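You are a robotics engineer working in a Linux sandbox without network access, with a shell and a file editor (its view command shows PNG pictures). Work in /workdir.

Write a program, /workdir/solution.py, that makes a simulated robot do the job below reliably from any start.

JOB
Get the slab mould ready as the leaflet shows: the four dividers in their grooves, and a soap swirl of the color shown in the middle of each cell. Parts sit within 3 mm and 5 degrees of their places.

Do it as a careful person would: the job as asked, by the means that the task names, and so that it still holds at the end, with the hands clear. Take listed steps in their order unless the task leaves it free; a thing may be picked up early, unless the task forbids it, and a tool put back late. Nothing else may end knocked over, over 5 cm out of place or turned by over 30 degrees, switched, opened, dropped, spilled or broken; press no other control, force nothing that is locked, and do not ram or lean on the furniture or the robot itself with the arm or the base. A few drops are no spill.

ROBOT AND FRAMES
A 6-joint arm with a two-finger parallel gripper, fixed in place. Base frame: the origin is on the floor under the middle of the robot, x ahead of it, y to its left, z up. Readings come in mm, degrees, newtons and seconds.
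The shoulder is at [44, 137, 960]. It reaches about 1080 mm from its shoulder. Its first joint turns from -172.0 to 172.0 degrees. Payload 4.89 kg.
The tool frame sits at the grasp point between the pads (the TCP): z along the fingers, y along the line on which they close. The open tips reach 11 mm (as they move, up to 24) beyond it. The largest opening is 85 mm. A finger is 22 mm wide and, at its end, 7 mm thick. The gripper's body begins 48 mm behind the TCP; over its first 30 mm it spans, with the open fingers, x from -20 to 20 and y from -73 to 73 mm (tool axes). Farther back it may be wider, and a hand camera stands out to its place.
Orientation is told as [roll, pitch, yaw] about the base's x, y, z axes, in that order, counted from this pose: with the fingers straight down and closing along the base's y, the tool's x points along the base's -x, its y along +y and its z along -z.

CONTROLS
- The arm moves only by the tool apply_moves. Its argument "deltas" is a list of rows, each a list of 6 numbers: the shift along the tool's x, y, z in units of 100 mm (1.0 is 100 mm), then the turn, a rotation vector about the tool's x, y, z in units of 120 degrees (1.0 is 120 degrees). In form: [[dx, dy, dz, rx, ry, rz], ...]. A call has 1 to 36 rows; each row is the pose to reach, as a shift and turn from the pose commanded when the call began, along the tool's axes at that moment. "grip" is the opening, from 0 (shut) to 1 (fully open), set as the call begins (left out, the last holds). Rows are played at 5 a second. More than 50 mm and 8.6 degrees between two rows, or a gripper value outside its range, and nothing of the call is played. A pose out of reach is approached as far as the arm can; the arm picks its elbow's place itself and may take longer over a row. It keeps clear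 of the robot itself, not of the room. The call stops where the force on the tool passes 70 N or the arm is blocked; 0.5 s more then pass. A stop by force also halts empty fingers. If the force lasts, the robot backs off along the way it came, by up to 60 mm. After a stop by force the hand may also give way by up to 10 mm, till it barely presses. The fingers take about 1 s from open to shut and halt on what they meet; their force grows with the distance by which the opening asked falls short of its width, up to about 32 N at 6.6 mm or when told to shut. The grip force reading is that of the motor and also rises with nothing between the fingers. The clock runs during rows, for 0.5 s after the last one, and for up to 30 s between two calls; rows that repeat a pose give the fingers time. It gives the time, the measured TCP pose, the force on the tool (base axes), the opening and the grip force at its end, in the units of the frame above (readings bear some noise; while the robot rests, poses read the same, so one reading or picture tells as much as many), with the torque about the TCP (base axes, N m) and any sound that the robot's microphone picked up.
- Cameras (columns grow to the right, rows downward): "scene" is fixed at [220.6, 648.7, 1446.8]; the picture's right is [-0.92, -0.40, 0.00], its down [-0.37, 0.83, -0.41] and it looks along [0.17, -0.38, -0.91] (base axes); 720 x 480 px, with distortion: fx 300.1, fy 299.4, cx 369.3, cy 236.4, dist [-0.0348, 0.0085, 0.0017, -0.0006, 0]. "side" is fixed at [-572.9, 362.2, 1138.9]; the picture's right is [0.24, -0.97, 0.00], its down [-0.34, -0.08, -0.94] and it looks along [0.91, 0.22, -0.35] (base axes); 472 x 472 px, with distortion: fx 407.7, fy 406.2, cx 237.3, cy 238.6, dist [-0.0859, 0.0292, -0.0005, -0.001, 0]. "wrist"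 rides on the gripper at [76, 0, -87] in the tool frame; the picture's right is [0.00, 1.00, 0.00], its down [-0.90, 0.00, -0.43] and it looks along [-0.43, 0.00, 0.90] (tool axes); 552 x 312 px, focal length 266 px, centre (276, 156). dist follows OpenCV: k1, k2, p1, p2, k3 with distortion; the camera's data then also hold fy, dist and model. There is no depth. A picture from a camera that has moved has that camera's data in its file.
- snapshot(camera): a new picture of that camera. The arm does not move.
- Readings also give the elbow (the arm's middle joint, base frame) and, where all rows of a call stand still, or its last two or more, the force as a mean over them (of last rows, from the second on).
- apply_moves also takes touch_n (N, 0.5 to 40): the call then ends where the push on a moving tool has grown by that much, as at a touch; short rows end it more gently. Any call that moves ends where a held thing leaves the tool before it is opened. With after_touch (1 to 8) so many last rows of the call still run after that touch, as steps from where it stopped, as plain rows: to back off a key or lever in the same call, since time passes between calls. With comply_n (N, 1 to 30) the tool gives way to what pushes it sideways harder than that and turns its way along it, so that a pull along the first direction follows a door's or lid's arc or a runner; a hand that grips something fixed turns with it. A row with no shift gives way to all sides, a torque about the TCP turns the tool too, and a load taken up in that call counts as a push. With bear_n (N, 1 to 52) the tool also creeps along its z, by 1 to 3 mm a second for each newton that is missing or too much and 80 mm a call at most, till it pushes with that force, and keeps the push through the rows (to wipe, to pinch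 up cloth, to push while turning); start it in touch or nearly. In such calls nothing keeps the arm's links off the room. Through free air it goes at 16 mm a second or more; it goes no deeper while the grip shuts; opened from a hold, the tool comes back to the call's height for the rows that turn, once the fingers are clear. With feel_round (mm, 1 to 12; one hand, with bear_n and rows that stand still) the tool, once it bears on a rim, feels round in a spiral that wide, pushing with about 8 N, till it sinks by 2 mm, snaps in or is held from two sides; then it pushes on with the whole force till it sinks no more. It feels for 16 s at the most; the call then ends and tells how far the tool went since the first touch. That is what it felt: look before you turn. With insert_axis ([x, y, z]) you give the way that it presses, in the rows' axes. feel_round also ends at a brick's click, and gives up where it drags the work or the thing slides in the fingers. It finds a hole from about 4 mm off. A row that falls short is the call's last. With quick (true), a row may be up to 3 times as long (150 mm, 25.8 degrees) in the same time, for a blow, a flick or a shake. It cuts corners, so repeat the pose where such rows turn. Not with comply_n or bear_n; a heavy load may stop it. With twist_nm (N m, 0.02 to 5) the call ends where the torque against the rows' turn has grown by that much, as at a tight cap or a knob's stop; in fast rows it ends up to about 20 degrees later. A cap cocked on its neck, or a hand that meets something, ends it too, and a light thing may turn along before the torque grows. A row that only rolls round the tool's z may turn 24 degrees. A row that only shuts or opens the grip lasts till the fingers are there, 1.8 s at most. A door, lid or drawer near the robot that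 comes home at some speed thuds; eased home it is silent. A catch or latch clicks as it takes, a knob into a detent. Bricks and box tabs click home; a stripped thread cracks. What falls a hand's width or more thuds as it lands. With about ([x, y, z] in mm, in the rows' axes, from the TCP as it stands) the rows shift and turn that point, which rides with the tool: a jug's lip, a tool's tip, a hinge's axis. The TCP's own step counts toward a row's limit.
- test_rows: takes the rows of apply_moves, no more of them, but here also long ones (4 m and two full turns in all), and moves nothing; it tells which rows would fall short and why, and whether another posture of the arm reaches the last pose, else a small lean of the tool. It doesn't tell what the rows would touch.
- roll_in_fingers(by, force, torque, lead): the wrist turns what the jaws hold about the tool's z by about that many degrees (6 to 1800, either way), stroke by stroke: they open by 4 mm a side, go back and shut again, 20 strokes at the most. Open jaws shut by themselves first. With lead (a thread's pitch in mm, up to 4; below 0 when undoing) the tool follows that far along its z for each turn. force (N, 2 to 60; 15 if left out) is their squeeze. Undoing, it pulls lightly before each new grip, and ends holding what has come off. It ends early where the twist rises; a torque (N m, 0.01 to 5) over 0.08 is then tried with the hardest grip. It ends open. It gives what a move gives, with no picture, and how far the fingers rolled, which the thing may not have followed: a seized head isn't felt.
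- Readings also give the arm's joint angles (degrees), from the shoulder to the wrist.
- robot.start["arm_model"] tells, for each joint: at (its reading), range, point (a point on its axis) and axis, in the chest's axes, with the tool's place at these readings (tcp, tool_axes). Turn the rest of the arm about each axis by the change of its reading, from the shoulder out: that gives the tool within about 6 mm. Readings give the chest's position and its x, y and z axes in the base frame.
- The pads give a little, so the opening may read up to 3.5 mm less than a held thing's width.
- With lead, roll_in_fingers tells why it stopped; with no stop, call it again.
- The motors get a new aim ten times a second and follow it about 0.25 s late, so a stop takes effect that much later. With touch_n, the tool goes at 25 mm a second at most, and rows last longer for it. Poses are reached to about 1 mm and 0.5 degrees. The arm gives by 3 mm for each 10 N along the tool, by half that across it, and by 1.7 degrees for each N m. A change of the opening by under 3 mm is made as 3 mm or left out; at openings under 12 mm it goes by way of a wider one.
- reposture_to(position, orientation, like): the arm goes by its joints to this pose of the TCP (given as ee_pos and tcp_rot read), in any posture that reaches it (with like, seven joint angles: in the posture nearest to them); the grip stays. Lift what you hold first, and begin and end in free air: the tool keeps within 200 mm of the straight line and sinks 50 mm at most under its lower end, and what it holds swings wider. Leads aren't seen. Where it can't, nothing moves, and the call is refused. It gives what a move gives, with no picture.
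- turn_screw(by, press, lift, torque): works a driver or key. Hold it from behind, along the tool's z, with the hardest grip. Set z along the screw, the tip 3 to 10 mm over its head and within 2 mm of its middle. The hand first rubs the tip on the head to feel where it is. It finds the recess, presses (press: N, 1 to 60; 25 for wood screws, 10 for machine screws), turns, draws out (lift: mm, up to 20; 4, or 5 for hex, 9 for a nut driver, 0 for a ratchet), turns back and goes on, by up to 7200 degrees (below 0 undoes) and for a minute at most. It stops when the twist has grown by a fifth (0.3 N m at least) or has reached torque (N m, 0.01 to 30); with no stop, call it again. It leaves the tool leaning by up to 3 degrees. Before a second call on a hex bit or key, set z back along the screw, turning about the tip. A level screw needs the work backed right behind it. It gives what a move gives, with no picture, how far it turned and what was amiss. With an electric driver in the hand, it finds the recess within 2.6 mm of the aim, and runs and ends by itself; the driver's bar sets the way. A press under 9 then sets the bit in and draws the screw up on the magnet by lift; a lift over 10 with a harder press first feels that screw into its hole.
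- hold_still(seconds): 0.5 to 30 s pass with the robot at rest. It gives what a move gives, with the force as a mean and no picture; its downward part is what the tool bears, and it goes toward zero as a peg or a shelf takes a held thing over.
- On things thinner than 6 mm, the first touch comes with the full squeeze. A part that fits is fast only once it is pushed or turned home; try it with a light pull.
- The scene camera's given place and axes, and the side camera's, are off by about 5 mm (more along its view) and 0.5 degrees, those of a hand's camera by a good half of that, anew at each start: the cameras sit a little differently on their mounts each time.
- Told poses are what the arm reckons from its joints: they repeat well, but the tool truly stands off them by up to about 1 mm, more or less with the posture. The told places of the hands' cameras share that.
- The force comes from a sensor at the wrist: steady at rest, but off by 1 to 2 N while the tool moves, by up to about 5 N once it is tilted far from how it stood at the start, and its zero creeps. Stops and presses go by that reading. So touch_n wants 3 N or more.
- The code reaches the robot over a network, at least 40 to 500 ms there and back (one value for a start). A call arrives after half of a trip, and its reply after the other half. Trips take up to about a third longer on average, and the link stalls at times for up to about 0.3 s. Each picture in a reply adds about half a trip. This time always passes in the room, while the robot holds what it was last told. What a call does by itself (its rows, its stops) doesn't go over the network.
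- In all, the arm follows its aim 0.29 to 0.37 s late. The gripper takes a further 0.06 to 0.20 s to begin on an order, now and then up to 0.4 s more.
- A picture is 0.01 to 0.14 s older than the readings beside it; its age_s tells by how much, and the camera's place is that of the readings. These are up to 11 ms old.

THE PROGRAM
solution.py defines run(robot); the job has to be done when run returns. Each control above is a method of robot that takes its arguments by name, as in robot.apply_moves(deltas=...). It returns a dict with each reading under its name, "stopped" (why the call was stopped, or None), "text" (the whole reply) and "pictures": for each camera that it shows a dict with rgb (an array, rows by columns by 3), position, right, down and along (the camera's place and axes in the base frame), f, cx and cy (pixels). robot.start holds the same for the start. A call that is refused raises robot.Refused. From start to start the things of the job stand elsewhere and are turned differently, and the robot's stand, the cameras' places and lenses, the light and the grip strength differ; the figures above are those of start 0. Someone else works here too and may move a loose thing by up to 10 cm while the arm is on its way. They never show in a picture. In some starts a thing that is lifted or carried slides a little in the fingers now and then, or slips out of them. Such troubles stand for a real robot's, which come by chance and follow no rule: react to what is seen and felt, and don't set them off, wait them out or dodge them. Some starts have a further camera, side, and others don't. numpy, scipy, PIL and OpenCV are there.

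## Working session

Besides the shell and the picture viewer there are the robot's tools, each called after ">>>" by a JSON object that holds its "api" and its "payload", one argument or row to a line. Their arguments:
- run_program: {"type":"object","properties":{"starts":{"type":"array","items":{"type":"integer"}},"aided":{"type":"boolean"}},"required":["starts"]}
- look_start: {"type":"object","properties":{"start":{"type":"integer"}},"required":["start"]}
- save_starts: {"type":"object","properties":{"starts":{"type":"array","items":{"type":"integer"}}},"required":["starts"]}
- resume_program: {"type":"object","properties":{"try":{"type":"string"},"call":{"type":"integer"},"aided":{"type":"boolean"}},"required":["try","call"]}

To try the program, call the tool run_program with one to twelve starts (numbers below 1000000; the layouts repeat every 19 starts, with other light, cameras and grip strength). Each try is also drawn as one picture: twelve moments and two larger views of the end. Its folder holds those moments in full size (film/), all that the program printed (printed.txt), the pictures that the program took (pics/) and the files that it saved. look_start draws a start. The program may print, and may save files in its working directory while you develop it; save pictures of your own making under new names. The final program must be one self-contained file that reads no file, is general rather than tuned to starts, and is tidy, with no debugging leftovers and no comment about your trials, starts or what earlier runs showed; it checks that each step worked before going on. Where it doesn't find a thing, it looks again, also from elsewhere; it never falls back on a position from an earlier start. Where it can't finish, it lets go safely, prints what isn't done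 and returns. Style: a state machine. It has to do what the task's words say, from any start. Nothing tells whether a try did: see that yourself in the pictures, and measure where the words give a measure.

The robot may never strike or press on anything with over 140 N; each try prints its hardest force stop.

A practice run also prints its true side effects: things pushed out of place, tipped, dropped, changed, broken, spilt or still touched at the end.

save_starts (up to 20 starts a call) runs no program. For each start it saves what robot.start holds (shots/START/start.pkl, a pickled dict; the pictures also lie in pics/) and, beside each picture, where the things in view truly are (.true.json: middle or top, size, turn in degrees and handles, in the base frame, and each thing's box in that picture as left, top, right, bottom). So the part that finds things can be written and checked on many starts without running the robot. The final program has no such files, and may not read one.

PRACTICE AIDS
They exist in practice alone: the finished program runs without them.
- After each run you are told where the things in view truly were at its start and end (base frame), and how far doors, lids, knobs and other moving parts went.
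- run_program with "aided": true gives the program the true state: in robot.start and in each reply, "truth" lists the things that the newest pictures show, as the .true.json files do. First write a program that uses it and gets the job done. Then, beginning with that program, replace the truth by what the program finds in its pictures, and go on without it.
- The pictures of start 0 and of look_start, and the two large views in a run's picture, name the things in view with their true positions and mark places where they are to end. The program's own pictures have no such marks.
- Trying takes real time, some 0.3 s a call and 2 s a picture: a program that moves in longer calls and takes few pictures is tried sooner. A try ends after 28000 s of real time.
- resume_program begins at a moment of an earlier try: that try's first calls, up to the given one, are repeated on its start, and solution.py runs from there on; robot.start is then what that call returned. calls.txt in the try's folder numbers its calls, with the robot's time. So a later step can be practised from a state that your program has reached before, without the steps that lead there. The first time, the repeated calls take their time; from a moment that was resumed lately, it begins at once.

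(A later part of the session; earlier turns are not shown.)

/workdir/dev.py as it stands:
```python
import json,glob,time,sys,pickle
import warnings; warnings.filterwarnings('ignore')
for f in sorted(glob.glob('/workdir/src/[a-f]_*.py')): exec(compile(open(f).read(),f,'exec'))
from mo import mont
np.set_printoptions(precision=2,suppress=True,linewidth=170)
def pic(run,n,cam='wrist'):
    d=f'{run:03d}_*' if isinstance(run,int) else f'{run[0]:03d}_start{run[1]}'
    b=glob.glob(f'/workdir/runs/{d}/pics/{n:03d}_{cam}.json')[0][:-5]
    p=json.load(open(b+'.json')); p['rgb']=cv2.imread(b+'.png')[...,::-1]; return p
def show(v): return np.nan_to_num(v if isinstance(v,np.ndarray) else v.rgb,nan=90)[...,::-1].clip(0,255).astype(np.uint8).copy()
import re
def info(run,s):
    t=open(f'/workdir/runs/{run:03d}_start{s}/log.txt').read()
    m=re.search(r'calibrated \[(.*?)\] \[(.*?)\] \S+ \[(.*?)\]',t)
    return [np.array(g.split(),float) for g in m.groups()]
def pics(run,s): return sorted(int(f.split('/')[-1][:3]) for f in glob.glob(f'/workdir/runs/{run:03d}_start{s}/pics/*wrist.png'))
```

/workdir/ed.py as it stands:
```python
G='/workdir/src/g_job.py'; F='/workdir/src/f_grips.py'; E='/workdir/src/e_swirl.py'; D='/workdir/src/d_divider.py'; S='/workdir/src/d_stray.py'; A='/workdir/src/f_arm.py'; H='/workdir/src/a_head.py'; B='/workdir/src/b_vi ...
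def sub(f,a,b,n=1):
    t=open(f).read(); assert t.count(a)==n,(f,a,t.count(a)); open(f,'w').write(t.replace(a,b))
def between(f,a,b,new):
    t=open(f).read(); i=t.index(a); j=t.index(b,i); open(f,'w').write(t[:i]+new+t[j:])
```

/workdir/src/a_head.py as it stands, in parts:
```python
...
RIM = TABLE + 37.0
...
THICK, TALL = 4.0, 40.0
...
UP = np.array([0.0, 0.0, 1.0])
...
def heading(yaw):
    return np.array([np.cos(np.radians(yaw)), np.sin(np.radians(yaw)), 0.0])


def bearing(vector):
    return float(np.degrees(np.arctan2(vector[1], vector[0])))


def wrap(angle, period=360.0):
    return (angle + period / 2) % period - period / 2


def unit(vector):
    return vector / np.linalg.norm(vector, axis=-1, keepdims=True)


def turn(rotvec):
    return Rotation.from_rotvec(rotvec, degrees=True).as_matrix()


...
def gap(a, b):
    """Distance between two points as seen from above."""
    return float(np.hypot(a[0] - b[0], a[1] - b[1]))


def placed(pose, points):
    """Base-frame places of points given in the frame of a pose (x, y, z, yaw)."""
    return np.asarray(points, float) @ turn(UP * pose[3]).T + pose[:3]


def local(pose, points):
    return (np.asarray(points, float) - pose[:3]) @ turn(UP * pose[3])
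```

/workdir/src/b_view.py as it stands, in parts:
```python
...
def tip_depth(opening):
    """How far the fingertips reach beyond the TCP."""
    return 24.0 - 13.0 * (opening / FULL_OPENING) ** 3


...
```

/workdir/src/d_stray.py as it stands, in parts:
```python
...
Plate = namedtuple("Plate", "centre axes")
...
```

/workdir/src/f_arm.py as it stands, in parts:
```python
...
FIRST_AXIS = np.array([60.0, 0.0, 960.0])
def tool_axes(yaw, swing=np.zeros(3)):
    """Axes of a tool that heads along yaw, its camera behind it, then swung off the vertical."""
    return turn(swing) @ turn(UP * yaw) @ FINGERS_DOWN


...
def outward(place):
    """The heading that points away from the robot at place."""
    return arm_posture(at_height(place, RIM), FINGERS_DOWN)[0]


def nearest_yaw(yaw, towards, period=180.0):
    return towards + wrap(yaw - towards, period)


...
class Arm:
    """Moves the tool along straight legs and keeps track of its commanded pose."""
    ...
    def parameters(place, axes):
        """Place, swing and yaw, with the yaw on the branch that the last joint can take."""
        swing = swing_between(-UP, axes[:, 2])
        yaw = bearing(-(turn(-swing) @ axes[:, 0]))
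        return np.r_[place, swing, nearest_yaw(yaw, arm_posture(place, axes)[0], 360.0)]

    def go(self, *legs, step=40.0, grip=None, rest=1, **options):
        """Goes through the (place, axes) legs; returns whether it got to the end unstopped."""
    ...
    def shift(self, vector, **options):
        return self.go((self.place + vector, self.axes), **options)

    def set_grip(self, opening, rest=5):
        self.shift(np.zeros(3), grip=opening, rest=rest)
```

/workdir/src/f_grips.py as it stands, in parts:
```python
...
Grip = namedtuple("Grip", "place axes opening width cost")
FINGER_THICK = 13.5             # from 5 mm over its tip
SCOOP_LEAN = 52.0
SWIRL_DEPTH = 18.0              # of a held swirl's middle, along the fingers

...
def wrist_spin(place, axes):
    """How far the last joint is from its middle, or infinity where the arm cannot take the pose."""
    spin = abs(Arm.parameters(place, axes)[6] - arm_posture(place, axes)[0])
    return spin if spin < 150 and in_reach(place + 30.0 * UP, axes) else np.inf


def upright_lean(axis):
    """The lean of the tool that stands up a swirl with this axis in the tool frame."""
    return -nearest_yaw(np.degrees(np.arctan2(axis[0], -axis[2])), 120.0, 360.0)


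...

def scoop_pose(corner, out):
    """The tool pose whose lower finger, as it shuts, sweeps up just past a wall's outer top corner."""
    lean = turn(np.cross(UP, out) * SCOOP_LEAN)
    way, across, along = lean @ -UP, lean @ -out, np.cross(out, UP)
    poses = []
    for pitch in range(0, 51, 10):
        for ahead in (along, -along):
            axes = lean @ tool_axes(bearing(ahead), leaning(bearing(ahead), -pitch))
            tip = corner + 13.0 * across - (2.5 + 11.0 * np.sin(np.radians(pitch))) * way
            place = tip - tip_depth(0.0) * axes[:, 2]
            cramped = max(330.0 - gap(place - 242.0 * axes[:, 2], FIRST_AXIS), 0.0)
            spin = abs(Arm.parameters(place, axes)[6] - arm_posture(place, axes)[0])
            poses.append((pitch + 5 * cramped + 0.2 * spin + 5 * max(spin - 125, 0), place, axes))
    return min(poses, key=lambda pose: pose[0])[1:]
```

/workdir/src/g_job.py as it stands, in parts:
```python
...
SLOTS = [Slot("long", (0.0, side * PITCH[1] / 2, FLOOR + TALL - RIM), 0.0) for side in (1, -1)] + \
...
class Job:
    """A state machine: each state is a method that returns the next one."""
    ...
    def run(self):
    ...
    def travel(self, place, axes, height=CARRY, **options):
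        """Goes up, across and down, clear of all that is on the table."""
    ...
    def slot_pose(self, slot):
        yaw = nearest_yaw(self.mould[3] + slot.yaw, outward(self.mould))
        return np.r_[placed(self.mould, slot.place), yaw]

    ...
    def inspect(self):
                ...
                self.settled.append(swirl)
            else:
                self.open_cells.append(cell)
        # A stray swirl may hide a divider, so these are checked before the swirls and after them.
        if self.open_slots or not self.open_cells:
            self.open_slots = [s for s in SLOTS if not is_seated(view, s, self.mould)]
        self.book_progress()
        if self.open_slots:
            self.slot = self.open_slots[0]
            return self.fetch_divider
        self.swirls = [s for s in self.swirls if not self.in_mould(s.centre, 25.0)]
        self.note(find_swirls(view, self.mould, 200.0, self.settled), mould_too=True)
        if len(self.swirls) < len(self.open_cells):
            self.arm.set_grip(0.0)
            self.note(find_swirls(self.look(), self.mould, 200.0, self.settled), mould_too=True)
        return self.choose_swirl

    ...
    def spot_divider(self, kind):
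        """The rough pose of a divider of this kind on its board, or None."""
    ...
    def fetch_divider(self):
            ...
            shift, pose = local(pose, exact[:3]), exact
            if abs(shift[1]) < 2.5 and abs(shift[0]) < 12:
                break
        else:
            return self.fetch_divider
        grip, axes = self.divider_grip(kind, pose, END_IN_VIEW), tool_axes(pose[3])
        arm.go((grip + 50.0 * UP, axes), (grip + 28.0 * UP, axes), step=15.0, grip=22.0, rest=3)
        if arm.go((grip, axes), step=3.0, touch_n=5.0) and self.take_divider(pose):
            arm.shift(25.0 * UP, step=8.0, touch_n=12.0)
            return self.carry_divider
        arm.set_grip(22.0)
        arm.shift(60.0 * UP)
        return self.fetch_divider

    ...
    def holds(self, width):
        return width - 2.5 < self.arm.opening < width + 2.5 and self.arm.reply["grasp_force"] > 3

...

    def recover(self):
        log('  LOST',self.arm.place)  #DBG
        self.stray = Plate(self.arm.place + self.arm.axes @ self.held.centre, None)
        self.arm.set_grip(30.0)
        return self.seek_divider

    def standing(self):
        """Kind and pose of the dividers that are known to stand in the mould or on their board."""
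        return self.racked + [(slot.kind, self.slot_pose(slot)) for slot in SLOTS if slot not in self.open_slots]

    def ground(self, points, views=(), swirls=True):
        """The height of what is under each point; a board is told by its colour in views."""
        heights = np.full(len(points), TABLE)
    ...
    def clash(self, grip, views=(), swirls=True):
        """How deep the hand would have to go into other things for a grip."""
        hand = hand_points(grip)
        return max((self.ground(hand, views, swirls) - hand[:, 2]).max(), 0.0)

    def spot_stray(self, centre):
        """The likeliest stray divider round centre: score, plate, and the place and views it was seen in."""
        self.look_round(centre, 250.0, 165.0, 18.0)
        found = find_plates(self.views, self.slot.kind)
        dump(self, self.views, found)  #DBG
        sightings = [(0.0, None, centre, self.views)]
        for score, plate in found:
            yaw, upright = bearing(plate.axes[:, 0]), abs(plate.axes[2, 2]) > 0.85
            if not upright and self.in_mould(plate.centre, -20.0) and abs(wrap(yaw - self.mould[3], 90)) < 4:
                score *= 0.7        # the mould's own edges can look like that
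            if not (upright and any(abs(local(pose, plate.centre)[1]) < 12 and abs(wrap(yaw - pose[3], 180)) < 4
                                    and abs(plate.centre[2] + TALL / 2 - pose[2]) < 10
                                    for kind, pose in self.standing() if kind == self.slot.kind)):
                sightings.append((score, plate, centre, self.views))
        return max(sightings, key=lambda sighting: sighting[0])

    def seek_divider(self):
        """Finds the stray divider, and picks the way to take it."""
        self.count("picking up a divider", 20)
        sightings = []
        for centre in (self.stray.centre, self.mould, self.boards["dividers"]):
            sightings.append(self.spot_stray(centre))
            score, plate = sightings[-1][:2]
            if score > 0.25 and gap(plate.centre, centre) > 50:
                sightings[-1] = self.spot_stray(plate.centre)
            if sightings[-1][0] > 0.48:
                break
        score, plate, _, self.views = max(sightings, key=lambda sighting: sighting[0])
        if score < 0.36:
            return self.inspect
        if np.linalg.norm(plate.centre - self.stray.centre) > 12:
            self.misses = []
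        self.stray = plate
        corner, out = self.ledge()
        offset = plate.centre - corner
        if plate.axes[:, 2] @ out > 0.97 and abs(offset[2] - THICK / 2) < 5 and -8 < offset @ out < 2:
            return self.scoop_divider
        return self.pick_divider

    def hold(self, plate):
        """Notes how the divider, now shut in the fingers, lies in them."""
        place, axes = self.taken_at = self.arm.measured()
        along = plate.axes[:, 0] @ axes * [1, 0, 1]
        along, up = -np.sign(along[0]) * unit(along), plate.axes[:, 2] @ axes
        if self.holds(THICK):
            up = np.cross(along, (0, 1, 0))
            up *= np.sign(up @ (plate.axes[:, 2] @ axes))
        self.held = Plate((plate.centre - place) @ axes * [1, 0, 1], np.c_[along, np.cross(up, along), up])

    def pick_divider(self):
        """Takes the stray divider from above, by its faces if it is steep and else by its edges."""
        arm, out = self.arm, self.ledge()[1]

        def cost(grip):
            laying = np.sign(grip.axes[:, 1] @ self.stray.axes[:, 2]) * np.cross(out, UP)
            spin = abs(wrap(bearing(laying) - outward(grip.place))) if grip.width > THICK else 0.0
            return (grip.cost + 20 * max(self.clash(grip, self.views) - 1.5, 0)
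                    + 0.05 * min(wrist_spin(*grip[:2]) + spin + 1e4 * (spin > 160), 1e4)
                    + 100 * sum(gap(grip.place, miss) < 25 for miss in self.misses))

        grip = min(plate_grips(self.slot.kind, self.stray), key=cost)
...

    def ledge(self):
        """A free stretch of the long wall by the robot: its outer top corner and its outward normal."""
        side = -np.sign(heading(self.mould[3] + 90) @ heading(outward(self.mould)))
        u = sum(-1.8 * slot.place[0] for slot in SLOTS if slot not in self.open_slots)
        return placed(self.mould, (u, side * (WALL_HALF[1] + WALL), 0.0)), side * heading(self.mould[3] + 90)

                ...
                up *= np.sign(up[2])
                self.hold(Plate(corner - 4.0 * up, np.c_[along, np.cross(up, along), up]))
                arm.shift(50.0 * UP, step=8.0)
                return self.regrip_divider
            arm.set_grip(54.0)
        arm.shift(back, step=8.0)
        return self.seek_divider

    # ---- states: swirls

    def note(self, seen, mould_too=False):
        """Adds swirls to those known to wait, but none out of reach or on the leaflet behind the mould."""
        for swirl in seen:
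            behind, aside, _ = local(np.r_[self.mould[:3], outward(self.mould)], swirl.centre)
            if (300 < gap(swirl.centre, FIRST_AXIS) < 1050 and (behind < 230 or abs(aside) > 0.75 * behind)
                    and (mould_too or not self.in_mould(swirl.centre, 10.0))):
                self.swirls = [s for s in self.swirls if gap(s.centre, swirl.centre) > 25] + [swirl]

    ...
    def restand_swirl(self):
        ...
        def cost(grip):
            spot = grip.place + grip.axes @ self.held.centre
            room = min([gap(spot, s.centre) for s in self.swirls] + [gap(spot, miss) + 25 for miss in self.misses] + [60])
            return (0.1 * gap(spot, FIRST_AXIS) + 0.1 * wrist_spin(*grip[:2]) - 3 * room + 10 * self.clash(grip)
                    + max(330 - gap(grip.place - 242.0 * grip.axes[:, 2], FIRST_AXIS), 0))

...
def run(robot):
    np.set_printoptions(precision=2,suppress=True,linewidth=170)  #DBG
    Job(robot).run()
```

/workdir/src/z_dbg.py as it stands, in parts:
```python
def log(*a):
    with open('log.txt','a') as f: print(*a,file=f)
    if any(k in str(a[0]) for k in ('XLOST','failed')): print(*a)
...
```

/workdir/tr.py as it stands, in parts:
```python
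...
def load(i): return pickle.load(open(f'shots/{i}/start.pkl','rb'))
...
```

View /workdir/runs/022_start20/film.png

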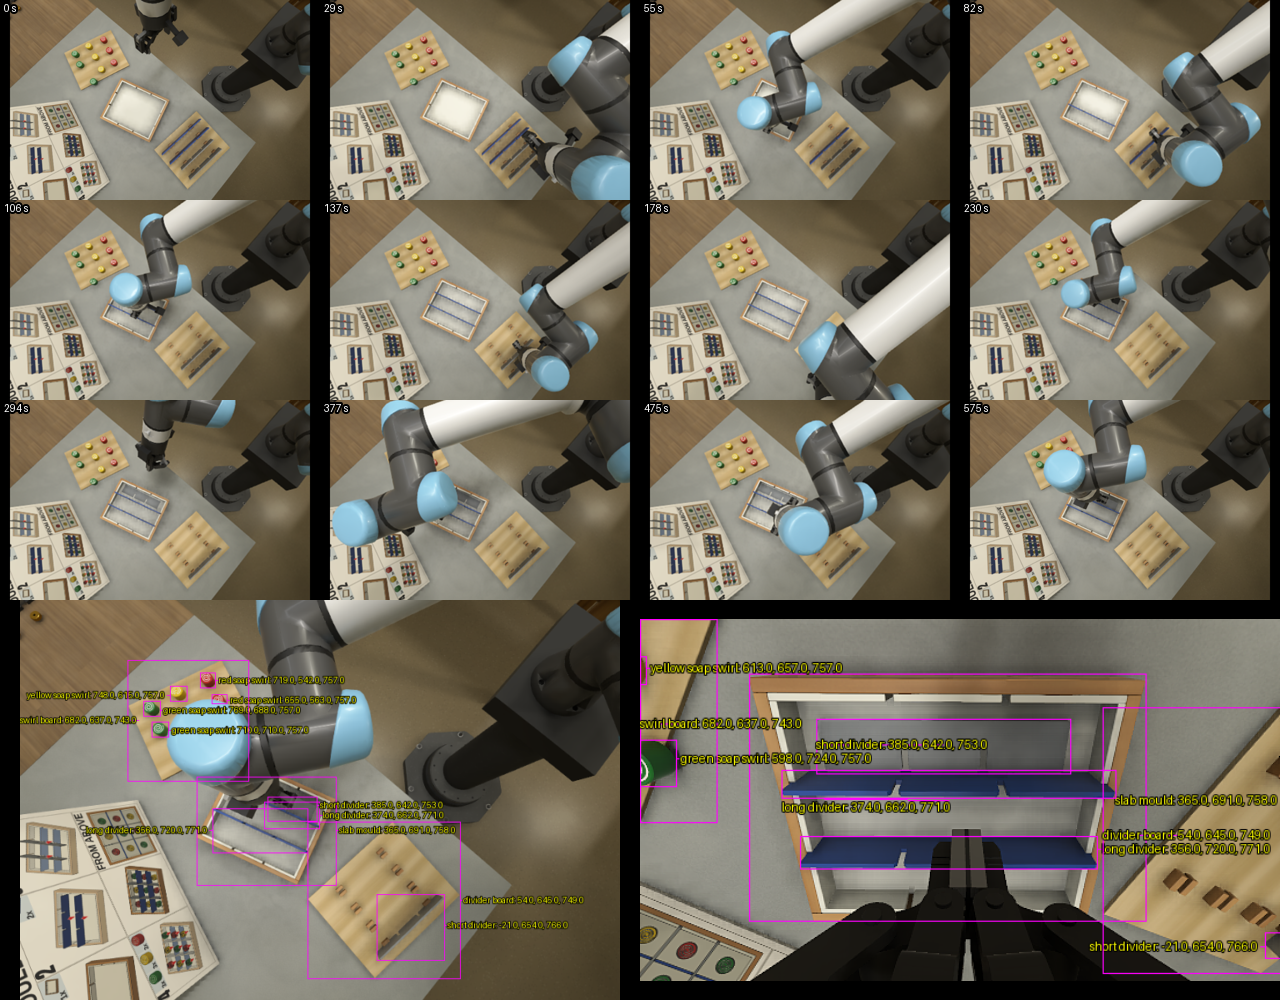

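```bash
cd /workdir && python3 - <<'EOF'
from ed import *
t=open(F).read(); i=t.index('def scoop_pose(')
open(F,'w').write(t[:i]+'''def scoop_frame(plate):
    """For a divider that lies flat: its upward normal, and the way and the closing line of fingers that scoop it."""
    normal = plate.axes[:, 1] * np.sign(plate.axes[2, 1])
    slant = turn(np.cross(plate.axes[:, 2], normal) * SCOOP_SLANT)
    return normal, slant @ -plate.axes[:, 2], slant @ normal


def scoop_grips(plate):
    """Grips that bring one finger under the top edge of a divider that lies flat."""
    normal, way, across = scoop_frame(plate)
    edge = plate.centre + TALL / 2 * plate.axes[:, 2] - THICK / 2 * normal
    opening, grips = 30.0, []
    for sign in (-1, 1):
        for pitch in range(-30, 31, 10):
            axes = turn(across * pitch) @ np.c_[sign * np.cross(across, way), sign * across, way]
            place = (edge + (19.0 - 0.1 * abs(pitch)) * way + (opening / 2 - 3.0) * across
                     - tip_depth(opening) * axes[:, 2])
            cost = abs(pitch) + 0.2 * wrist_spin(place, axes) + 5 * cramping(place, axes)
            grips += [Grip(place + station * plate.axes[:, 0], axes, opening, opening, cost + abs(station))
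                      for station in range(-24, 25, 4)]
    return grips
''')
sub(F,"SCOOP_LEAN = 52.0\n","SCOOP_SLANT = 38.0              # of the fingers against a divider that they scoop up\n")
sub(F,'''def upright_lean(axis):''','''def cramping(place, axes):
    """How much too near the wrist would be to the robot's column."""
    return max(330.0 - gap(place - 242.0 * axes[:, 2], FIRST_AXIS), 0.0)


def upright_lean(axis):''')
sub(G,"                    + max(330 - gap(grip.place - 242.0 * grip.axes[:, 2], FIRST_AXIS), 0))","                    + cramping(*grip[:2]))")
sub(G,"            self.slot = self.open_slots[0]\n","            self.slot = min(self.open_slots, key=lambda s: (s.kind != \"long\", -gap(self.slot_pose(s), FIRST_AXIS)))\n")
sub(G,'''            arm.shift(25.0 * UP, step=8.0, touch_n=12.0)
            return self.carry_divider
''','''            arm.shift(25.0 * UP, step=8.0, touch_n=12.0)
            return self.carry_divider if self.holds(THICK) else self.recover
''')
between(G,"    def recover(self):","    def standing(self):",'''    def recover(self):
        """Notes where the divider was lost, and sees whether it has only dropped back into its rack."""
        log('  LOST',self.arm.place)  #DBG
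        kind = self.slot.kind
        self.stray, self.misses = Plate(self.arm.place + self.arm.axes @ self.held.centre, None), []
        self.arm.set_grip(30.0)
        if gap(self.stray.centre, self.boards["dividers"]) < 130 and self.spot_divider(kind) is not None:
            if 1 + sum(each == kind for each, _ in self.racked) == sum(s.kind == kind for s in self.open_slots):
                return self.fetch_divider
        return self.seek_divider

''')
sub(G,'''            if not (upright and any(abs(local(pose, plate.centre)[1]) < 12 and abs(wrap(yaw - pose[3], 180)) < 4
                                    and abs(plate.centre[2] + TALL / 2 - pose[2]) < 10
                                    for kind, pose in self.standing() if kind == self.slot.kind)):
''','''            known = upright and any(abs(local(pose, plate.centre)[1]) < 12 and abs(wrap(yaw - pose[3], 180)) < 4
                                    and abs(plate.centre[2] + TALL / 2 - pose[2]) < 10
                                    for kind, pose in self.standing() if kind == self.slot.kind)
            if not known and min(gap(plate.centre, place) for place in route) < 150:
''')
sub(G,'''        sightings = [(0.0, None, centre, self.views)]
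''','''        sightings = [(0.0, None, centre, self.views)]
        route = np.linspace(self.boards["dividers"], self.mould, 8)
''')
between(G,"        corner, out = self.ledge()\n        offset = plate.centre - corner","    def hold(self, plate):",'''        return self.scoop_divider if abs(plate.axes[2, 1]) > 0.95 else self.pick_divider

''')
sub(G,"        arm, out = self.arm, self.ledge()[1]\n","        arm, out = self.arm, self.bridge()[1]\n")
between(G,"    def ledge(self):","    # ---- states: swirls",'''    def bridge(self):
        """Where a divider can lie across the mould: its middle, and the way for its top edge to point."""
        u, v, _ = np.sum([slot.place for slot in self.open_slots], 0)
        u = u or local(self.mould, FIRST_AXIS)[0]
        height = max([0.0] + [slot.place[2] for slot in SLOTS if slot not in self.open_slots])
        return placed(self.mould, (0.0, np.copysign(12.0, -v), height + THICK / 2)), np.sign(u) * heading(self.mould[3])

    def lay_divider(self):
        """Lays the divider flat across the mould, where a finger can get under it."""
        arm, (middle, out) = self.arm, self.bridge()
        along = np.cross(out, UP)
        if self.holds(THICK):
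            along, lean = heading(nearest_yaw(bearing(along), outward(middle))), 45.0
        else:
            along *= np.sign(self.held.axes[1, 2])
            roll = -np.degrees(np.arcsin(self.held.axes[2, 2]))
            lean = roll - np.clip(roll, -12, 12)
        axes = tool_axes(bearing(along), np.cross(UP, out) * lean)
        place = middle - axes @ self.held.centre
        self.travel(place + 45.0 * UP, axes, step=20.0)
        if arm.opening < 1:
            return self.recover
        arm.go((place - 12.0 * UP, axes), step=2.0, touch_n=5.0)
        log('  laid',arm.place-place,arm.opening,lean)  #DBG
        arm.set_grip(arm.opening + 14.0)
        arm.shift(-30.0 * axes[:, 2], step=6.0)
        self.stray, self.misses = Plate(middle, None), []
        return self.seek_divider

    def scoop_divider(self):
        """Takes a divider that lies flat by its faces, if there is room for a finger under its top edge."""
        arm, plate = self.arm, self.stray

        def cost(grip):
            beside = [grip._replace(place=grip.place + off * plate.axes[:, 0]) for off in (-5.0, 0.0, 5.0)]
            return grip.cost + 20 * sum(self.clash(each, self.views) for each in beside)

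        grip = min(scoop_grips(plate), key=cost)
        log('  scoop',round(min(cost(grip),9999)),grip.place,Arm.parameters(*grip[:2])[3:],self.clash(grip,self.views))  #DBG
        if cost(grip) > 150 or len(self.misses) > 1:
            return self.pick_divider
        self.misses.append(grip.place)
        normal, way, _ = scoop_frame(plate)
        back = -40.0 * grip.axes[:, 2]
        self.travel(grip.place + back, grip.axes, grip=grip.opening)
        if arm.go((grip.place, grip.axes), step=2.0, touch_n=5.0):
            arm.shift(18.0 * normal - 3.0 * plate.axes[:, 2], step=3.0)
            arm.set_grip(0.0)
            log('  shut',arm.opening,arm.force)  #DBG
            if self.holds(THICK):
                along = plate.axes[:, 0]
                self.hold(Plate(plate.centre - TALL / 2 * (plate.axes[:, 2] + way),
                                np.c_[along, np.cross(-way, along), -way]))
                arm.shift(50.0 * UP, step=8.0)
                return self.regrip_divider
            arm.set_grip(grip.opening)
        arm.shift(back, step=8.0)
        return self.seek_divider

''')
sub(G,"(behind < 230 or","(behind < 200 or")
EOF
cat > t_sc.py <<'EOF'
from dev import *
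exec(open('/workdir/src/g_job.py').read().split('def run(robot)')[0])
seen=set()
for f in sorted(glob.glob('shots/*/pics/*scene*.true.json')+glob.glob('shots/*/*scene*.true.json')):
    s=int(f.split('/')[1])%19
    if s in seen: continue
    T=json.load(open(f)); T=T if isinstance(T,list) else T['things']
    m=[t for t in T if t['name']=='slab mould']
    if not m: continue
    seen.add(s); m=m[0]
    J=Job.__new__(Job); c=np.array(m['centre'],float); J.mould=np.r_[c[:2],RIM,nearest_yaw(m['yaw'],outward(c)-90)]
    J.racked=[];J.swirls=[];J.settled=[];J.views=[]; J.open_slots=list(SLOTS); out=[]
    while J.open_slots:
        J.slot=min(J.open_slots, key=lambda s: (s.kind != "long", -gap(J.slot_pose(s), FIRST_AXIS)))
        mid,o=J.bridge(); along=np.cross(o,UP)
        if len(J.open_slots)==3:
            v=heading(J.mould[3]+90)*np.sign(local(J.mould,mid)[1]); along=unit(v+0.12*UP); mid=mid-2*UP
        plate=Plate(mid,np.c_[along,np.cross(o,along),o])
        def cost(grip):
            beside = [grip._replace(place=grip.place + off * plate.axes[:, 0]) for off in (-5.0, 0.0, 5.0)]
            return grip.cost + 20 * sum(J.clash(each) for each in beside)
        g=min(scoop_grips(plate),key=cost); out.append(f"{cost(g):4.0f}/{g.cost:3.0f} sp{wrist_spin(*g[:2]):4.0f} cr{cramping(*g[:2]):3.0f}")
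        J.open_slots.remove(J.slot)
    print(f"{s:2d} r{gap(c,FIRST_AXIS):4.0f} rel{wrap(J.mould[3]-outward(c)):5.0f} |",' | '.join(out))
EOF
python3 t_sc.py
```

```text
 0 r 674 rel  -48 |    5/  5 sp  27 cr  0 |   17/ 17 sp  24 cr  0 |   17/ 17 sp  26 cr  0 |   17/ 17 sp  26 cr  0
 1 r 749 rel  -39 |    8/  8 sp  39 cr  0 |   19/ 19 sp  36 cr  0 |   20/ 20 sp  38 cr  0 |   20/ 20 sp  38 cr  0
10 r 521 rel  -54 |    3/  3 sp  14 cr  0 |   14/ 14 sp  10 cr  0 |   15/ 15 sp  13 cr  0 |   15/ 15 sp  13 cr  0
11 r 722 rel -143 |    8/  8 sp  41 cr  0 |   19/ 19 sp  38 cr  0 |   20/ 20 sp  40 cr  0 |   20/ 20 sp  40 cr  0
12 r 643 rel  -53 |    4/  4 sp  20 cr  0 |   15/ 15 sp  17 cr  0 |   16/ 16 sp  19 cr  0 |   16/ 16 sp  19 cr  0
13 r 599 rel -154 |   10/ 10 sp  52 cr  0 |   22/ 22 sp  50 cr  0 |   22/ 22 sp  51 cr  0 |   22/ 22 sp  51 cr  0
14 r 661 rel -115 |    1/  1 sp   6 cr  0 |   12/ 12 sp   2 cr  0 |   13/ 13 sp   6 cr  0 |   13/ 13 sp   6 cr  0
15 r 532 rel  -51 |    4/  4 sp  18 cr  0 |   15/ 15 sp  15 cr  0 |   16/ 16 sp  18 cr  0 |   16/ 16 sp  18 cr  0
16 r 657 rel  -47 |    5/  5 sp  27 cr  0 |   17/ 17 sp  24 cr  0 |   17/ 17 sp  27 cr  0 |   17/ 17 sp  27 cr  0
17 r 670 rel  -29 |   10/ 10 sp  50 cr  0 |   21/ 21 sp  47 cr  0 |   22/ 22 sp  49 cr  0 |   22/ 22 sp  49 cr  0
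18 r 546 rel  -71 |    1/  1 sp   3 cr  0 |   13/ 13 sp   6 cr  0 |   13/ 13 sp   3 cr  0 |   13/ 13 sp   3 cr  0
 2 r 758 rel  -56 |    4/  4 sp  20 cr  0 |   15/ 15 sp  16 cr  0 |   16/ 16 sp  19 cr  0 |   16/ 16 sp  19 cr  0
 3 r 663 rel -141 |    7/  7 sp  36 cr  0 |   19/ 19 sp  34 cr  0 |   19/ 19 sp  36 cr  0 |   19/ 19 sp  36 cr  0
 4 r 712 rel -136 |    6/  6 sp  32 cr  0 |   18/ 18 sp  29 cr  0 |   18/ 18 sp  31 cr  0 |   18/ 18 sp  31 cr  0
 5 r 650 rel -149 |    9/  9 sp  46 cr  0 |   20/ 20 sp  43 cr  0 |   21/ 21 sp  45 cr  0 |   21/ 21 sp  45 cr  0
 6 r 619 rel  -64 |    2/  2 sp   8 cr  0 |   13/ 13 sp   4 cr  0 |   14/ 14 sp   7 cr  0 |   14/ 14 sp   7 cr  0
 7 r 677 rel -167 |   15/ 15 sp  73 cr  0 |   26/ 26 sp  70 cr  0 |   27/ 27 sp  71 cr  0 |   27/ 27 sp  71 cr  0
 8 r 693 rel  -54 |    4/  4 sp  20 cr  0 |   15/ 15 sp  17 cr  0 |   16/ 16 sp  20 cr  0 |   16/ 16 sp  20 cr  0
 9 r 632 rel  -52 |    4/  4 sp  21 cr  0 |   15/ 15 sp  18 cr  0 |   16/ 16 sp  20 cr  0 |   16/ 16 sp  20 cr  0
```

```bash
cd /workdir; ls; wc -l src/*.py; cat build.sh; cat ed.py
```

```text
base.py
build.sh
col.py
dev.py
ed.py
exp1.py
fit1.py
fit2.py
meas.py
mo.py
mont.py
mont2.py
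pics
runs
shots
sl.sh
solution.py
src
start0
sw1.py
t1.py
t2.py
t3.py
t_coarse.py
t_coarse2.py
t_m.py
t_m2.py
t_ov.py
t_sc.py
t_seat.py
t_stray.py
t_sw.py
tr.py
v
x_drop.py
x_prof.py
x_sw.py
   83 src/a_head.py
  159 src/b_view.py
  112 src/c_mould.py
  111 src/d_divider.py
  180 src/d_stray.py
  202 src/e_swirl.py
  107 src/f_arm.py
  104 src/f_grips.py
  885 src/g_job.py
   29 src/z_dbg.py
 1972 total
#!/bin/bash
cd /workdir
if [ "$1" = release ]; then cat src/[a-y]_*.py | grep -v '#DBG' > solution.py; else cat src/[a-z]_*.py > solution.py; fi
python3 -c "import ast;ast.parse(open('solution.py').read())"; wc -l solution.py
G='/workdir/src/g_job.py'; F='/workdir/src/f_grips.py'; E='/workdir/src/e_swirl.py'; D='/workdir/src/d_divider.py'; S='/workdir/src/d_stray.py'; A='/workdir/src/f_arm.py'; H='/workdir/src/a_head.py'; B='/workdir/src/b_view.py'; C='/workdir/src/c_mould.py'
def sub(f,a,b,n=1):
    t=open(f).read(); assert t.count(a)==n,(f,a,t.count(a)); open(f,'w').write(t.replace(a,b))
def between(f,a,b,new):
    t=open(f).read(); i=t.index(a); j=t.index(b,i); open(f,'w').write(t[:i]+new+t[j:])
```

```bash
cd /workdir; cat src/a_head.py src/b_view.py src/c_mould.py
```

```text
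"""Sets up the slab mould: four dividers into their grooves, a swirl into each cell.

Lengths are in mm and angles in degrees, in the robot's base frame unless said otherwise.
"""
from collections import Counter, namedtuple
from itertools import combinations

import cv2
import numpy as np
from scipy.ndimage import gaussian_filter1d, map_coordinates
from scipy.optimize import least_squares
from scipy.spatial.transform import Rotation

# The kit. The mould's own axes are u (along its long side) and v.
TABLE = 740.0
BOARD = TABLE + 6.0
BOARD_HALF = (110.0, 130.0)
RIM = TABLE + 37.0
FLOOR = TABLE + 11.0
WALL_HALF = (114.0, 93.0)       # to the inner face of the wooden walls
WALL, LINER, GROOVE = 9.0, 5.0, 5.0
PITCH = (74.0, 60.0)            # of the cells
LENGTH = {"long": 226.0, "short": 184.0}
THICK, TALL = 4.0, 40.0
SWIRL_RADIUS, SWIRL_TALL = 15.0, 22.0

# The leaflet's view from above, with u to the right and v up.
PLAN = (("red", "yellow", "green"),
        ("yellow", "green", "red"),
        ("green", "red", "yellow"))

FULL_OPENING = 85.0
UP = np.array([0.0, 0.0, 1.0])


# ---------------------------------------------------------------- geometry

def heading(yaw):
    return np.array([np.cos(np.radians(yaw)), np.sin(np.radians(yaw)), 0.0])


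def bearing(vector):
    return float(np.degrees(np.arctan2(vector[1], vector[0])))


def wrap(angle, period=360.0):
    return (angle + period / 2) % period - period / 2


def unit(vector):
    return vector / np.linalg.norm(vector, axis=-1, keepdims=True)


def turn(rotvec):
    return Rotation.from_rotvec(rotvec, degrees=True).as_matrix()


def angle_between(a, b):
    return float(np.degrees(np.arccos(np.clip(unit(a) @ unit(b), -1, 1))))


def swing_between(a, b):
    """The shortest turn from direction a to direction b, as a rotation vector."""
    return unit(np.cross(a, b) + (1e-12, 0.0, 0.0)) * angle_between(a, b)


def at_height(point, z):
    return np.array([point[0], point[1], z], float)


def gap(a, b):
    """Distance between two points as seen from above."""
    return float(np.hypot(a[0] - b[0], a[1] - b[1]))


def placed(pose, points):
    """Base-frame places of points given in the frame of a pose (x, y, z, yaw)."""
    return np.asarray(points, float) @ turn(UP * pose[3]).T + pose[:3]


def local(pose, points):
    return (np.asarray(points, float) - pose[:3]) @ turn(UP * pose[3])


# ---------------------------------------------------------------- pictures

class View:
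    """A picture with its camera model; mount is a correction (shift, turn) of the told pose."""

    def __init__(self, picture, mount=np.zeros(6)):
        self.rgb = np.array(picture["rgb"], np.float32)
        axes = np.stack([picture["right"], picture["down"], picture["along"]], 1)
        self.told = np.array(picture["position"], float), Rotation.from_matrix(axes).as_matrix()
        self.focal = np.array([picture["f"], picture.get("fy", picture["f"])], float)
        self.middle = np.array([picture["cx"], picture["cy"]], float) - 0.5
        self.dist = np.array(picture.get("dist", np.zeros(5)), float)
        self.remount(mount)

    def remount(self, mount):
        origin, axes = self.told
        self.origin, self.axes = origin + axes @ mount[:3], axes @ turn(mount[3:])

    def project(self, points):
        d = (points - self.origin) @ self.axes
        depth = np.maximum(d[..., 2], 1e-3)
        x, y = np.clip(d[..., 0] / depth, -3, 3), np.clip(d[..., 1] / depth, -3, 3)
        if self.dist.any():
            k1, k2, p1, p2, k3 = self.dist
            r = np.minimum(x * x + y * y, 3.5)
            gain = 1 + r * (k1 + r * (k2 + r * k3))
            x, y = (x * gain + 2 * p1 * x * y + p2 * (r + 2 * x * x),
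                    y * gain + p1 * (r + 2 * y * y) + 2 * p2 * x * y)
        return np.stack([x, y], -1) * self.focal + self.middle

    def pixels(self, uv):
        """Colours at picture places; NaN outside the picture and on the hand."""
        return np.stack([map_coordinates(self.rgb[..., k], [uv[..., 1], uv[..., 0]],
                                         order=1, cval=np.nan) for k in range(3)], -1)

    def colours(self, points):
        return self.pixels(self.project(points))

    def plan(self, centre, reach, step):
        """The level plane through centre as a picture, with the place of each of its pixels."""
        ticks = np.arange(-int(reach / step), int(reach / step) + 1) * step
        x, y = np.meshgrid(ticks, ticks)
        places = np.stack([x, y, np.zeros_like(x)], -1) + centre
        uv = self.project(places).astype(np.float32)
        image = cv2.remap(self.rgb, uv[..., 0], uv[..., 1], cv2.INTER_LINEAR,
                          borderMode=cv2.BORDER_CONSTANT, borderValue=(np.nan,) * 3)
        return image, places


class HandView(View):
    """A picture from the wrist, with the fingers blanked out; tool is the TCP's (place, axes)."""

    CAMERA_PLACE = np.array([76.5, 0.0, -86.9])
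    CAMERA_AXES = np.array([[0.0, -0.9028, -0.4301], [1.0, 0.0, 0.0], [0.0, -0.4301, 0.9028]])
    # Outline of a finger and its links in pixels from its tip, outward and down: shut and open.
    OUTLINE = np.array([[(0, 0), (14, 0), (31, 10), (38, 56), (52, 66), (92, 62), (220, 150),
                         (0, 150), (0, 40)],
                        [(0, 0), (21, 0), (51, 12), (76, 41), (99, 72), (150, 79), (245, 150),
                         (40, 150), (-3, 36)]], float)

    def __init__(self, picture, mount, balance, opening, margin):
        super().__init__(picture, mount)
        self.rgb *= balance
        axes = self.told[1] @ self.CAMERA_AXES.T
        self.tool = self.told[0] - axes @ self.CAMERA_PLACE, axes
        share = np.clip(opening / FULL_OPENING, 0, 1)
        outline = (1 - share) * self.OUTLINE[0] + share * self.OUTLINE[1]
        hand = np.zeros(self.rgb.shape[:2], np.uint8)
        for side in (-1, 1):
            tip = self.project(self.from_tool([11.0, side * opening / 2, tip_depth(opening) - 2]))
            cv2.fillPoly(hand, [np.round(tip + outline * [side, 1]).astype(np.int32)], 1)
        self.rgb[cv2.dilate(hand, disc(margin)) > 0] = np.nan

    def from_tool(self, points):
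        return np.asarray(points, float) @ self.tool[1].T + self.tool[0]

    def to_tool(self, points):
        return (np.asarray(points, float) - self.tool[0]) @ self.tool[1]


def tip_depth(opening):
    """How far the fingertips reach beyond the TCP."""
    return 24.0 - 13.0 * (opening / FULL_OPENING) ** 3


def disc(radius):
    return cv2.getStructuringElement(cv2.MORPH_ELLIPSE, (2 * radius + 1,) * 2)


def tints(rgb):
    """Warmth (red over blue) and redness (red over green); neither depends on brightness."""
    r, g, b = np.moveaxis(np.log(np.maximum(rgb, 0) + 4.0), -1, 0)
    return r - b, r - g


def find_outlines(view, centre, reach, half, flanks, step=3.0, count=1):
    """Rectangles whose outline is wood-coloured against flanks, given as (mm outward, weight).

    Returns (score, pose) pairs, best first."""
    image, _ = view.plan(centre, reach * 1.2, step)
    warmth = tints(image)[0]
    mid = warmth.shape[0] // 2
    best, best_yaw = np.full(warmth.shape, -9.0, np.float32), np.zeros(warmth.shape)

    def turned(values, yaw, border):
        matrix = cv2.getRotationMatrix2D((mid, mid), yaw, 1.0)
        return cv2.warpAffine(values, matrix, values.shape, borderValue=border)

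    for yaw in np.arange(0.0, 180.0, 3.0):
        level = turned(warmth, yaw, np.nan)
        sides = []
        for axis in (0, 1):
            span = 2 * int(half[1 - axis] / step) + 1
            for sign in (-1, 1):
                contrast = sum(weight * np.nan_to_num(np.clip(
                    level - np.roll(level, -sign * round(out / step), 1 - axis), -0.35, 0.35))
                    for out, weight in flanks) / 0.35
                along = cv2.blur(contrast, (1, span) if axis == 0 else (span, 1))
                sides.append(np.roll(along, -sign * round(half[axis] / step), 1 - axis))
        score = turned(0.7 * np.mean(sides, 0) + 0.3 * np.min(sides, 0), -yaw, -9.0)
        best_yaw[score > best] = yaw
        best = np.maximum(best, score)
    found = []
    for _ in range(count):
        row, col = np.unravel_index(best.argmax(), best.shape)
        place = centre + step * np.array([col - mid, row - mid, 0.0])
        found.append((float(best[row, col]), np.r_[place, best_yaw[row, col]]))
        cv2.circle(best, (int(col), int(row)), int(150 / step), -9.0, -1)
    return found


def find_mould(view, centre, reach, count=1):
    """Rough poses of things at the height of centre that look like the mould's rim, best first."""
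    half = [h + WALL / 2 for h in WALL_HALF]
    found = find_outlines(view, centre[:3], reach, half, ((-9.0, 0.7), (12.0, 0.3)), count=count)
    return [(score, pose) for score, pose in found if score > 0.3]


def find_boards(view, centre, reach):
    """Rough poses of the board with the dividers and the one with the swirls, by name."""
    half = [h - 6.0 for h in BOARD_HALF]
    boards = {}
    for score, pose in find_outlines(view, at_height(centre, BOARD), reach, half,
                                     ((12.0, 1.0),), count=4):
        if score < 0.3:
            break
        image = view.plan(at_height(pose, BOARD + 12.0), 105.0, 2.0)[0]
        warmth, redness = (t[np.isfinite(t)] for t in tints(image))
        if warmth.size < 2000:
            continue
        blue = np.percentile(warmth, 75) - np.percentile(warmth, 2)
        green, red = np.abs(np.percentile(redness, [1, 99]) - np.median(redness))
        if red > 0.42 and green > 0.28:
            boards.setdefault("swirls", pose)
        elif blue > 0.64 and green < 0.42:
            boards.setdefault("dividers", pose)
    return boards


# ---------------------------------------------------------------- edges, and the mould

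Edges = namedtuple("Edges", "points seen normals")
MOUNT_SPREAD = np.array([10.0, 10.0, 30.0, 1.0, 1.0, 1.0])


def edge_profiles(view, points, tangents, outward, reach):
    """Colour profiles across model edges: the steps (px), profiles, picture places and normals."""
    uv = view.project(points)
    along = unit(view.project(points + tangents) - uv + 1e-9)
    normals = along[:, ::-1] * [-1, 1]
    normals *= np.sign(((view.project(points + outward) - uv) * normals).sum(1))[:, None]
    steps = np.arange(-reach - 3.0, reach + 3.01, 0.25)
    line = uv[:, None] + steps[:, None] * normals[:, None]
    profiles = np.mean([view.pixels(line + k * along[:, None]) for k in (-1, 0, 1)], 0)
    return steps, profiles, uv, normals


def slope(profiles):
    return 4 * gaussian_filter1d(profiles, 3, axis=1, order=1)


def peaks(steps, strength):
    """Sub-pixel place and height of each row's highest peak; the height is 0 if there is none."""
    inner = np.nan_to_num(strength[:, 11:-11])
    rows, top = np.arange(len(inner)), inner.argmax(1)
    k = top.clip(1, inner.shape[1] - 2)
    a, b, c = inner[rows, k - 1], inner[rows, k], inner[rows, k + 1]
    shift = np.clip(0.5 * (a - c) / np.minimum(a - 2 * b + c, -1e-9), -1, 1)
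    clear = (top == k) & np.isfinite(strength[:, 11:-11]).all(1)
    return steps[11 + k] + 0.25 * shift, b * clear


def misfit(view, pose, edges):
    """Distances in pixels from the seen edges to those of a model at pose."""
    return ((edges.seen - view.project(placed(pose, edges.points))) * edges.normals).sum(1)


def rim_model():
    """Points and outward normals of the seam between liner and wood, and of the walls' outside."""
    points, normals, outer = [], [], []
    for axis in (0, 1):
        for sign in (-1, 1):
            normal = sign * np.eye(3)[axis]
            for t in np.arange(8.0 - WALL_HALF[1 - axis], WALL_HALF[1 - axis] - 7.0, 4.0):
                if abs(abs(t) - PITCH[1 - axis] / 2) > 6:
                    for out in (0.0, WALL):
                        points.append(normal * (WALL_HALF[axis] + out) + t * np.eye(3)[1 - axis])
                        normals.append(normal)
                        outer.append(out > 0)
    return np.array(points), np.array(normals), np.array(outer)


def rim_edges(view, pose, reach):
    points, normals, outer = rim_model()
    outward = normals @ turn(UP * pose[3]).T
    steps, profiles, uv, across = edge_profiles(
        view, placed(pose, points), np.cross(UP, outward), outward, reach)
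    rise = slope(profiles)
    warming = slope(tints(profiles)[0])
    strength = np.where(outer[:, None], (rise[..., 2] - rise[..., 0]) * (warming < -0.02),
                        -rise[..., 2] * (warming > 0.02))
    offset, height = peaks(steps, strength)
    against_table = ((local(pose, view.origin) - points) * normals).sum(1) < -5
    good = (height > np.where(outer, 7.0, 14.0)) & (against_table | ~outer)
    return Edges(points[good], (uv + offset[:, None] * across)[good], across[good])


def fit_mould(view, pose, reaches=(10, 5, 3, 2), least=0.62):
    """The mould's exact pose near the given one and the edges that show it, or None.

    Of the seam that should be in the picture, at least the given share has to be found."""
    for reach in reaches:
        edges = rim_edges(view, pose, reach)
        if len(edges.points) < 40:
            return None
        pose = least_squares(lambda p: np.r_[misfit(view, p, edges), 0.3 * (p[2] - RIM)],
                             pose, loss="cauchy", f_scale=reach / 6).x
    near = np.abs(misfit(view, pose, edges)) < 0.7
    on_ends = np.abs(edges.points[:, 0]) >= WALL_HALF[0]
    points, _, outer = rim_model()
    due = np.isfinite(view.colours(placed(pose, points[~outer]))).all(1).sum()
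    found = (near & (np.abs(edges.points[:, :2]) <= WALL_HALF).all(1)).sum()
    if near.mean() < 0.7 or min((near & on_ends).sum(), (near & ~on_ends).sum()) < 12 or found < least * due:
        return None
    return pose, Edges(*(field[near] for field in edges))


def calibrate(sights):
    """The hand camera's mount error from (view, mould pose, edges) of one resting mould.

    Returns the mount, the mould's pose and the worst view's misfit in pixels."""
    def misfits(x):
        for view, _, _ in sights:
            view.remount(x[3:])
        pose = np.array([x[0], x[1], RIM, x[2]])
        return [misfit(view, pose, edges) for view, _, edges in sights]

    first = np.r_[sights[0][1][[0, 1, 3]], np.zeros(6)]
    x = least_squares(lambda x: np.concatenate(misfits(x) + [x[3:] / MOUNT_SPREAD]), first,
                      loss="soft_l1", f_scale=0.4).x
    return x[3:], np.array([x[0], x[1], RIM, x[2]]), max(np.median(np.abs(m)) for m in misfits(x))


def colour_balance(view):
    """Channel gains that make the table, the coolest of the greys in a picture, come out neutral."""
    colours = cv2.blur(view.rgb, (5, 5))[::3, ::3].reshape(-1, 3)
    warmth, redness = tints(colours)
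    grey = (np.abs(warmth) < 0.4) & (np.abs(redness) < 0.15) & (np.abs(colours[:, 1] - 150) < 80)
    table = colours[grey & (np.abs(warmth - np.percentile(warmth[grey], 15)) < 0.02)].mean(0)
    return table.mean() / table
```

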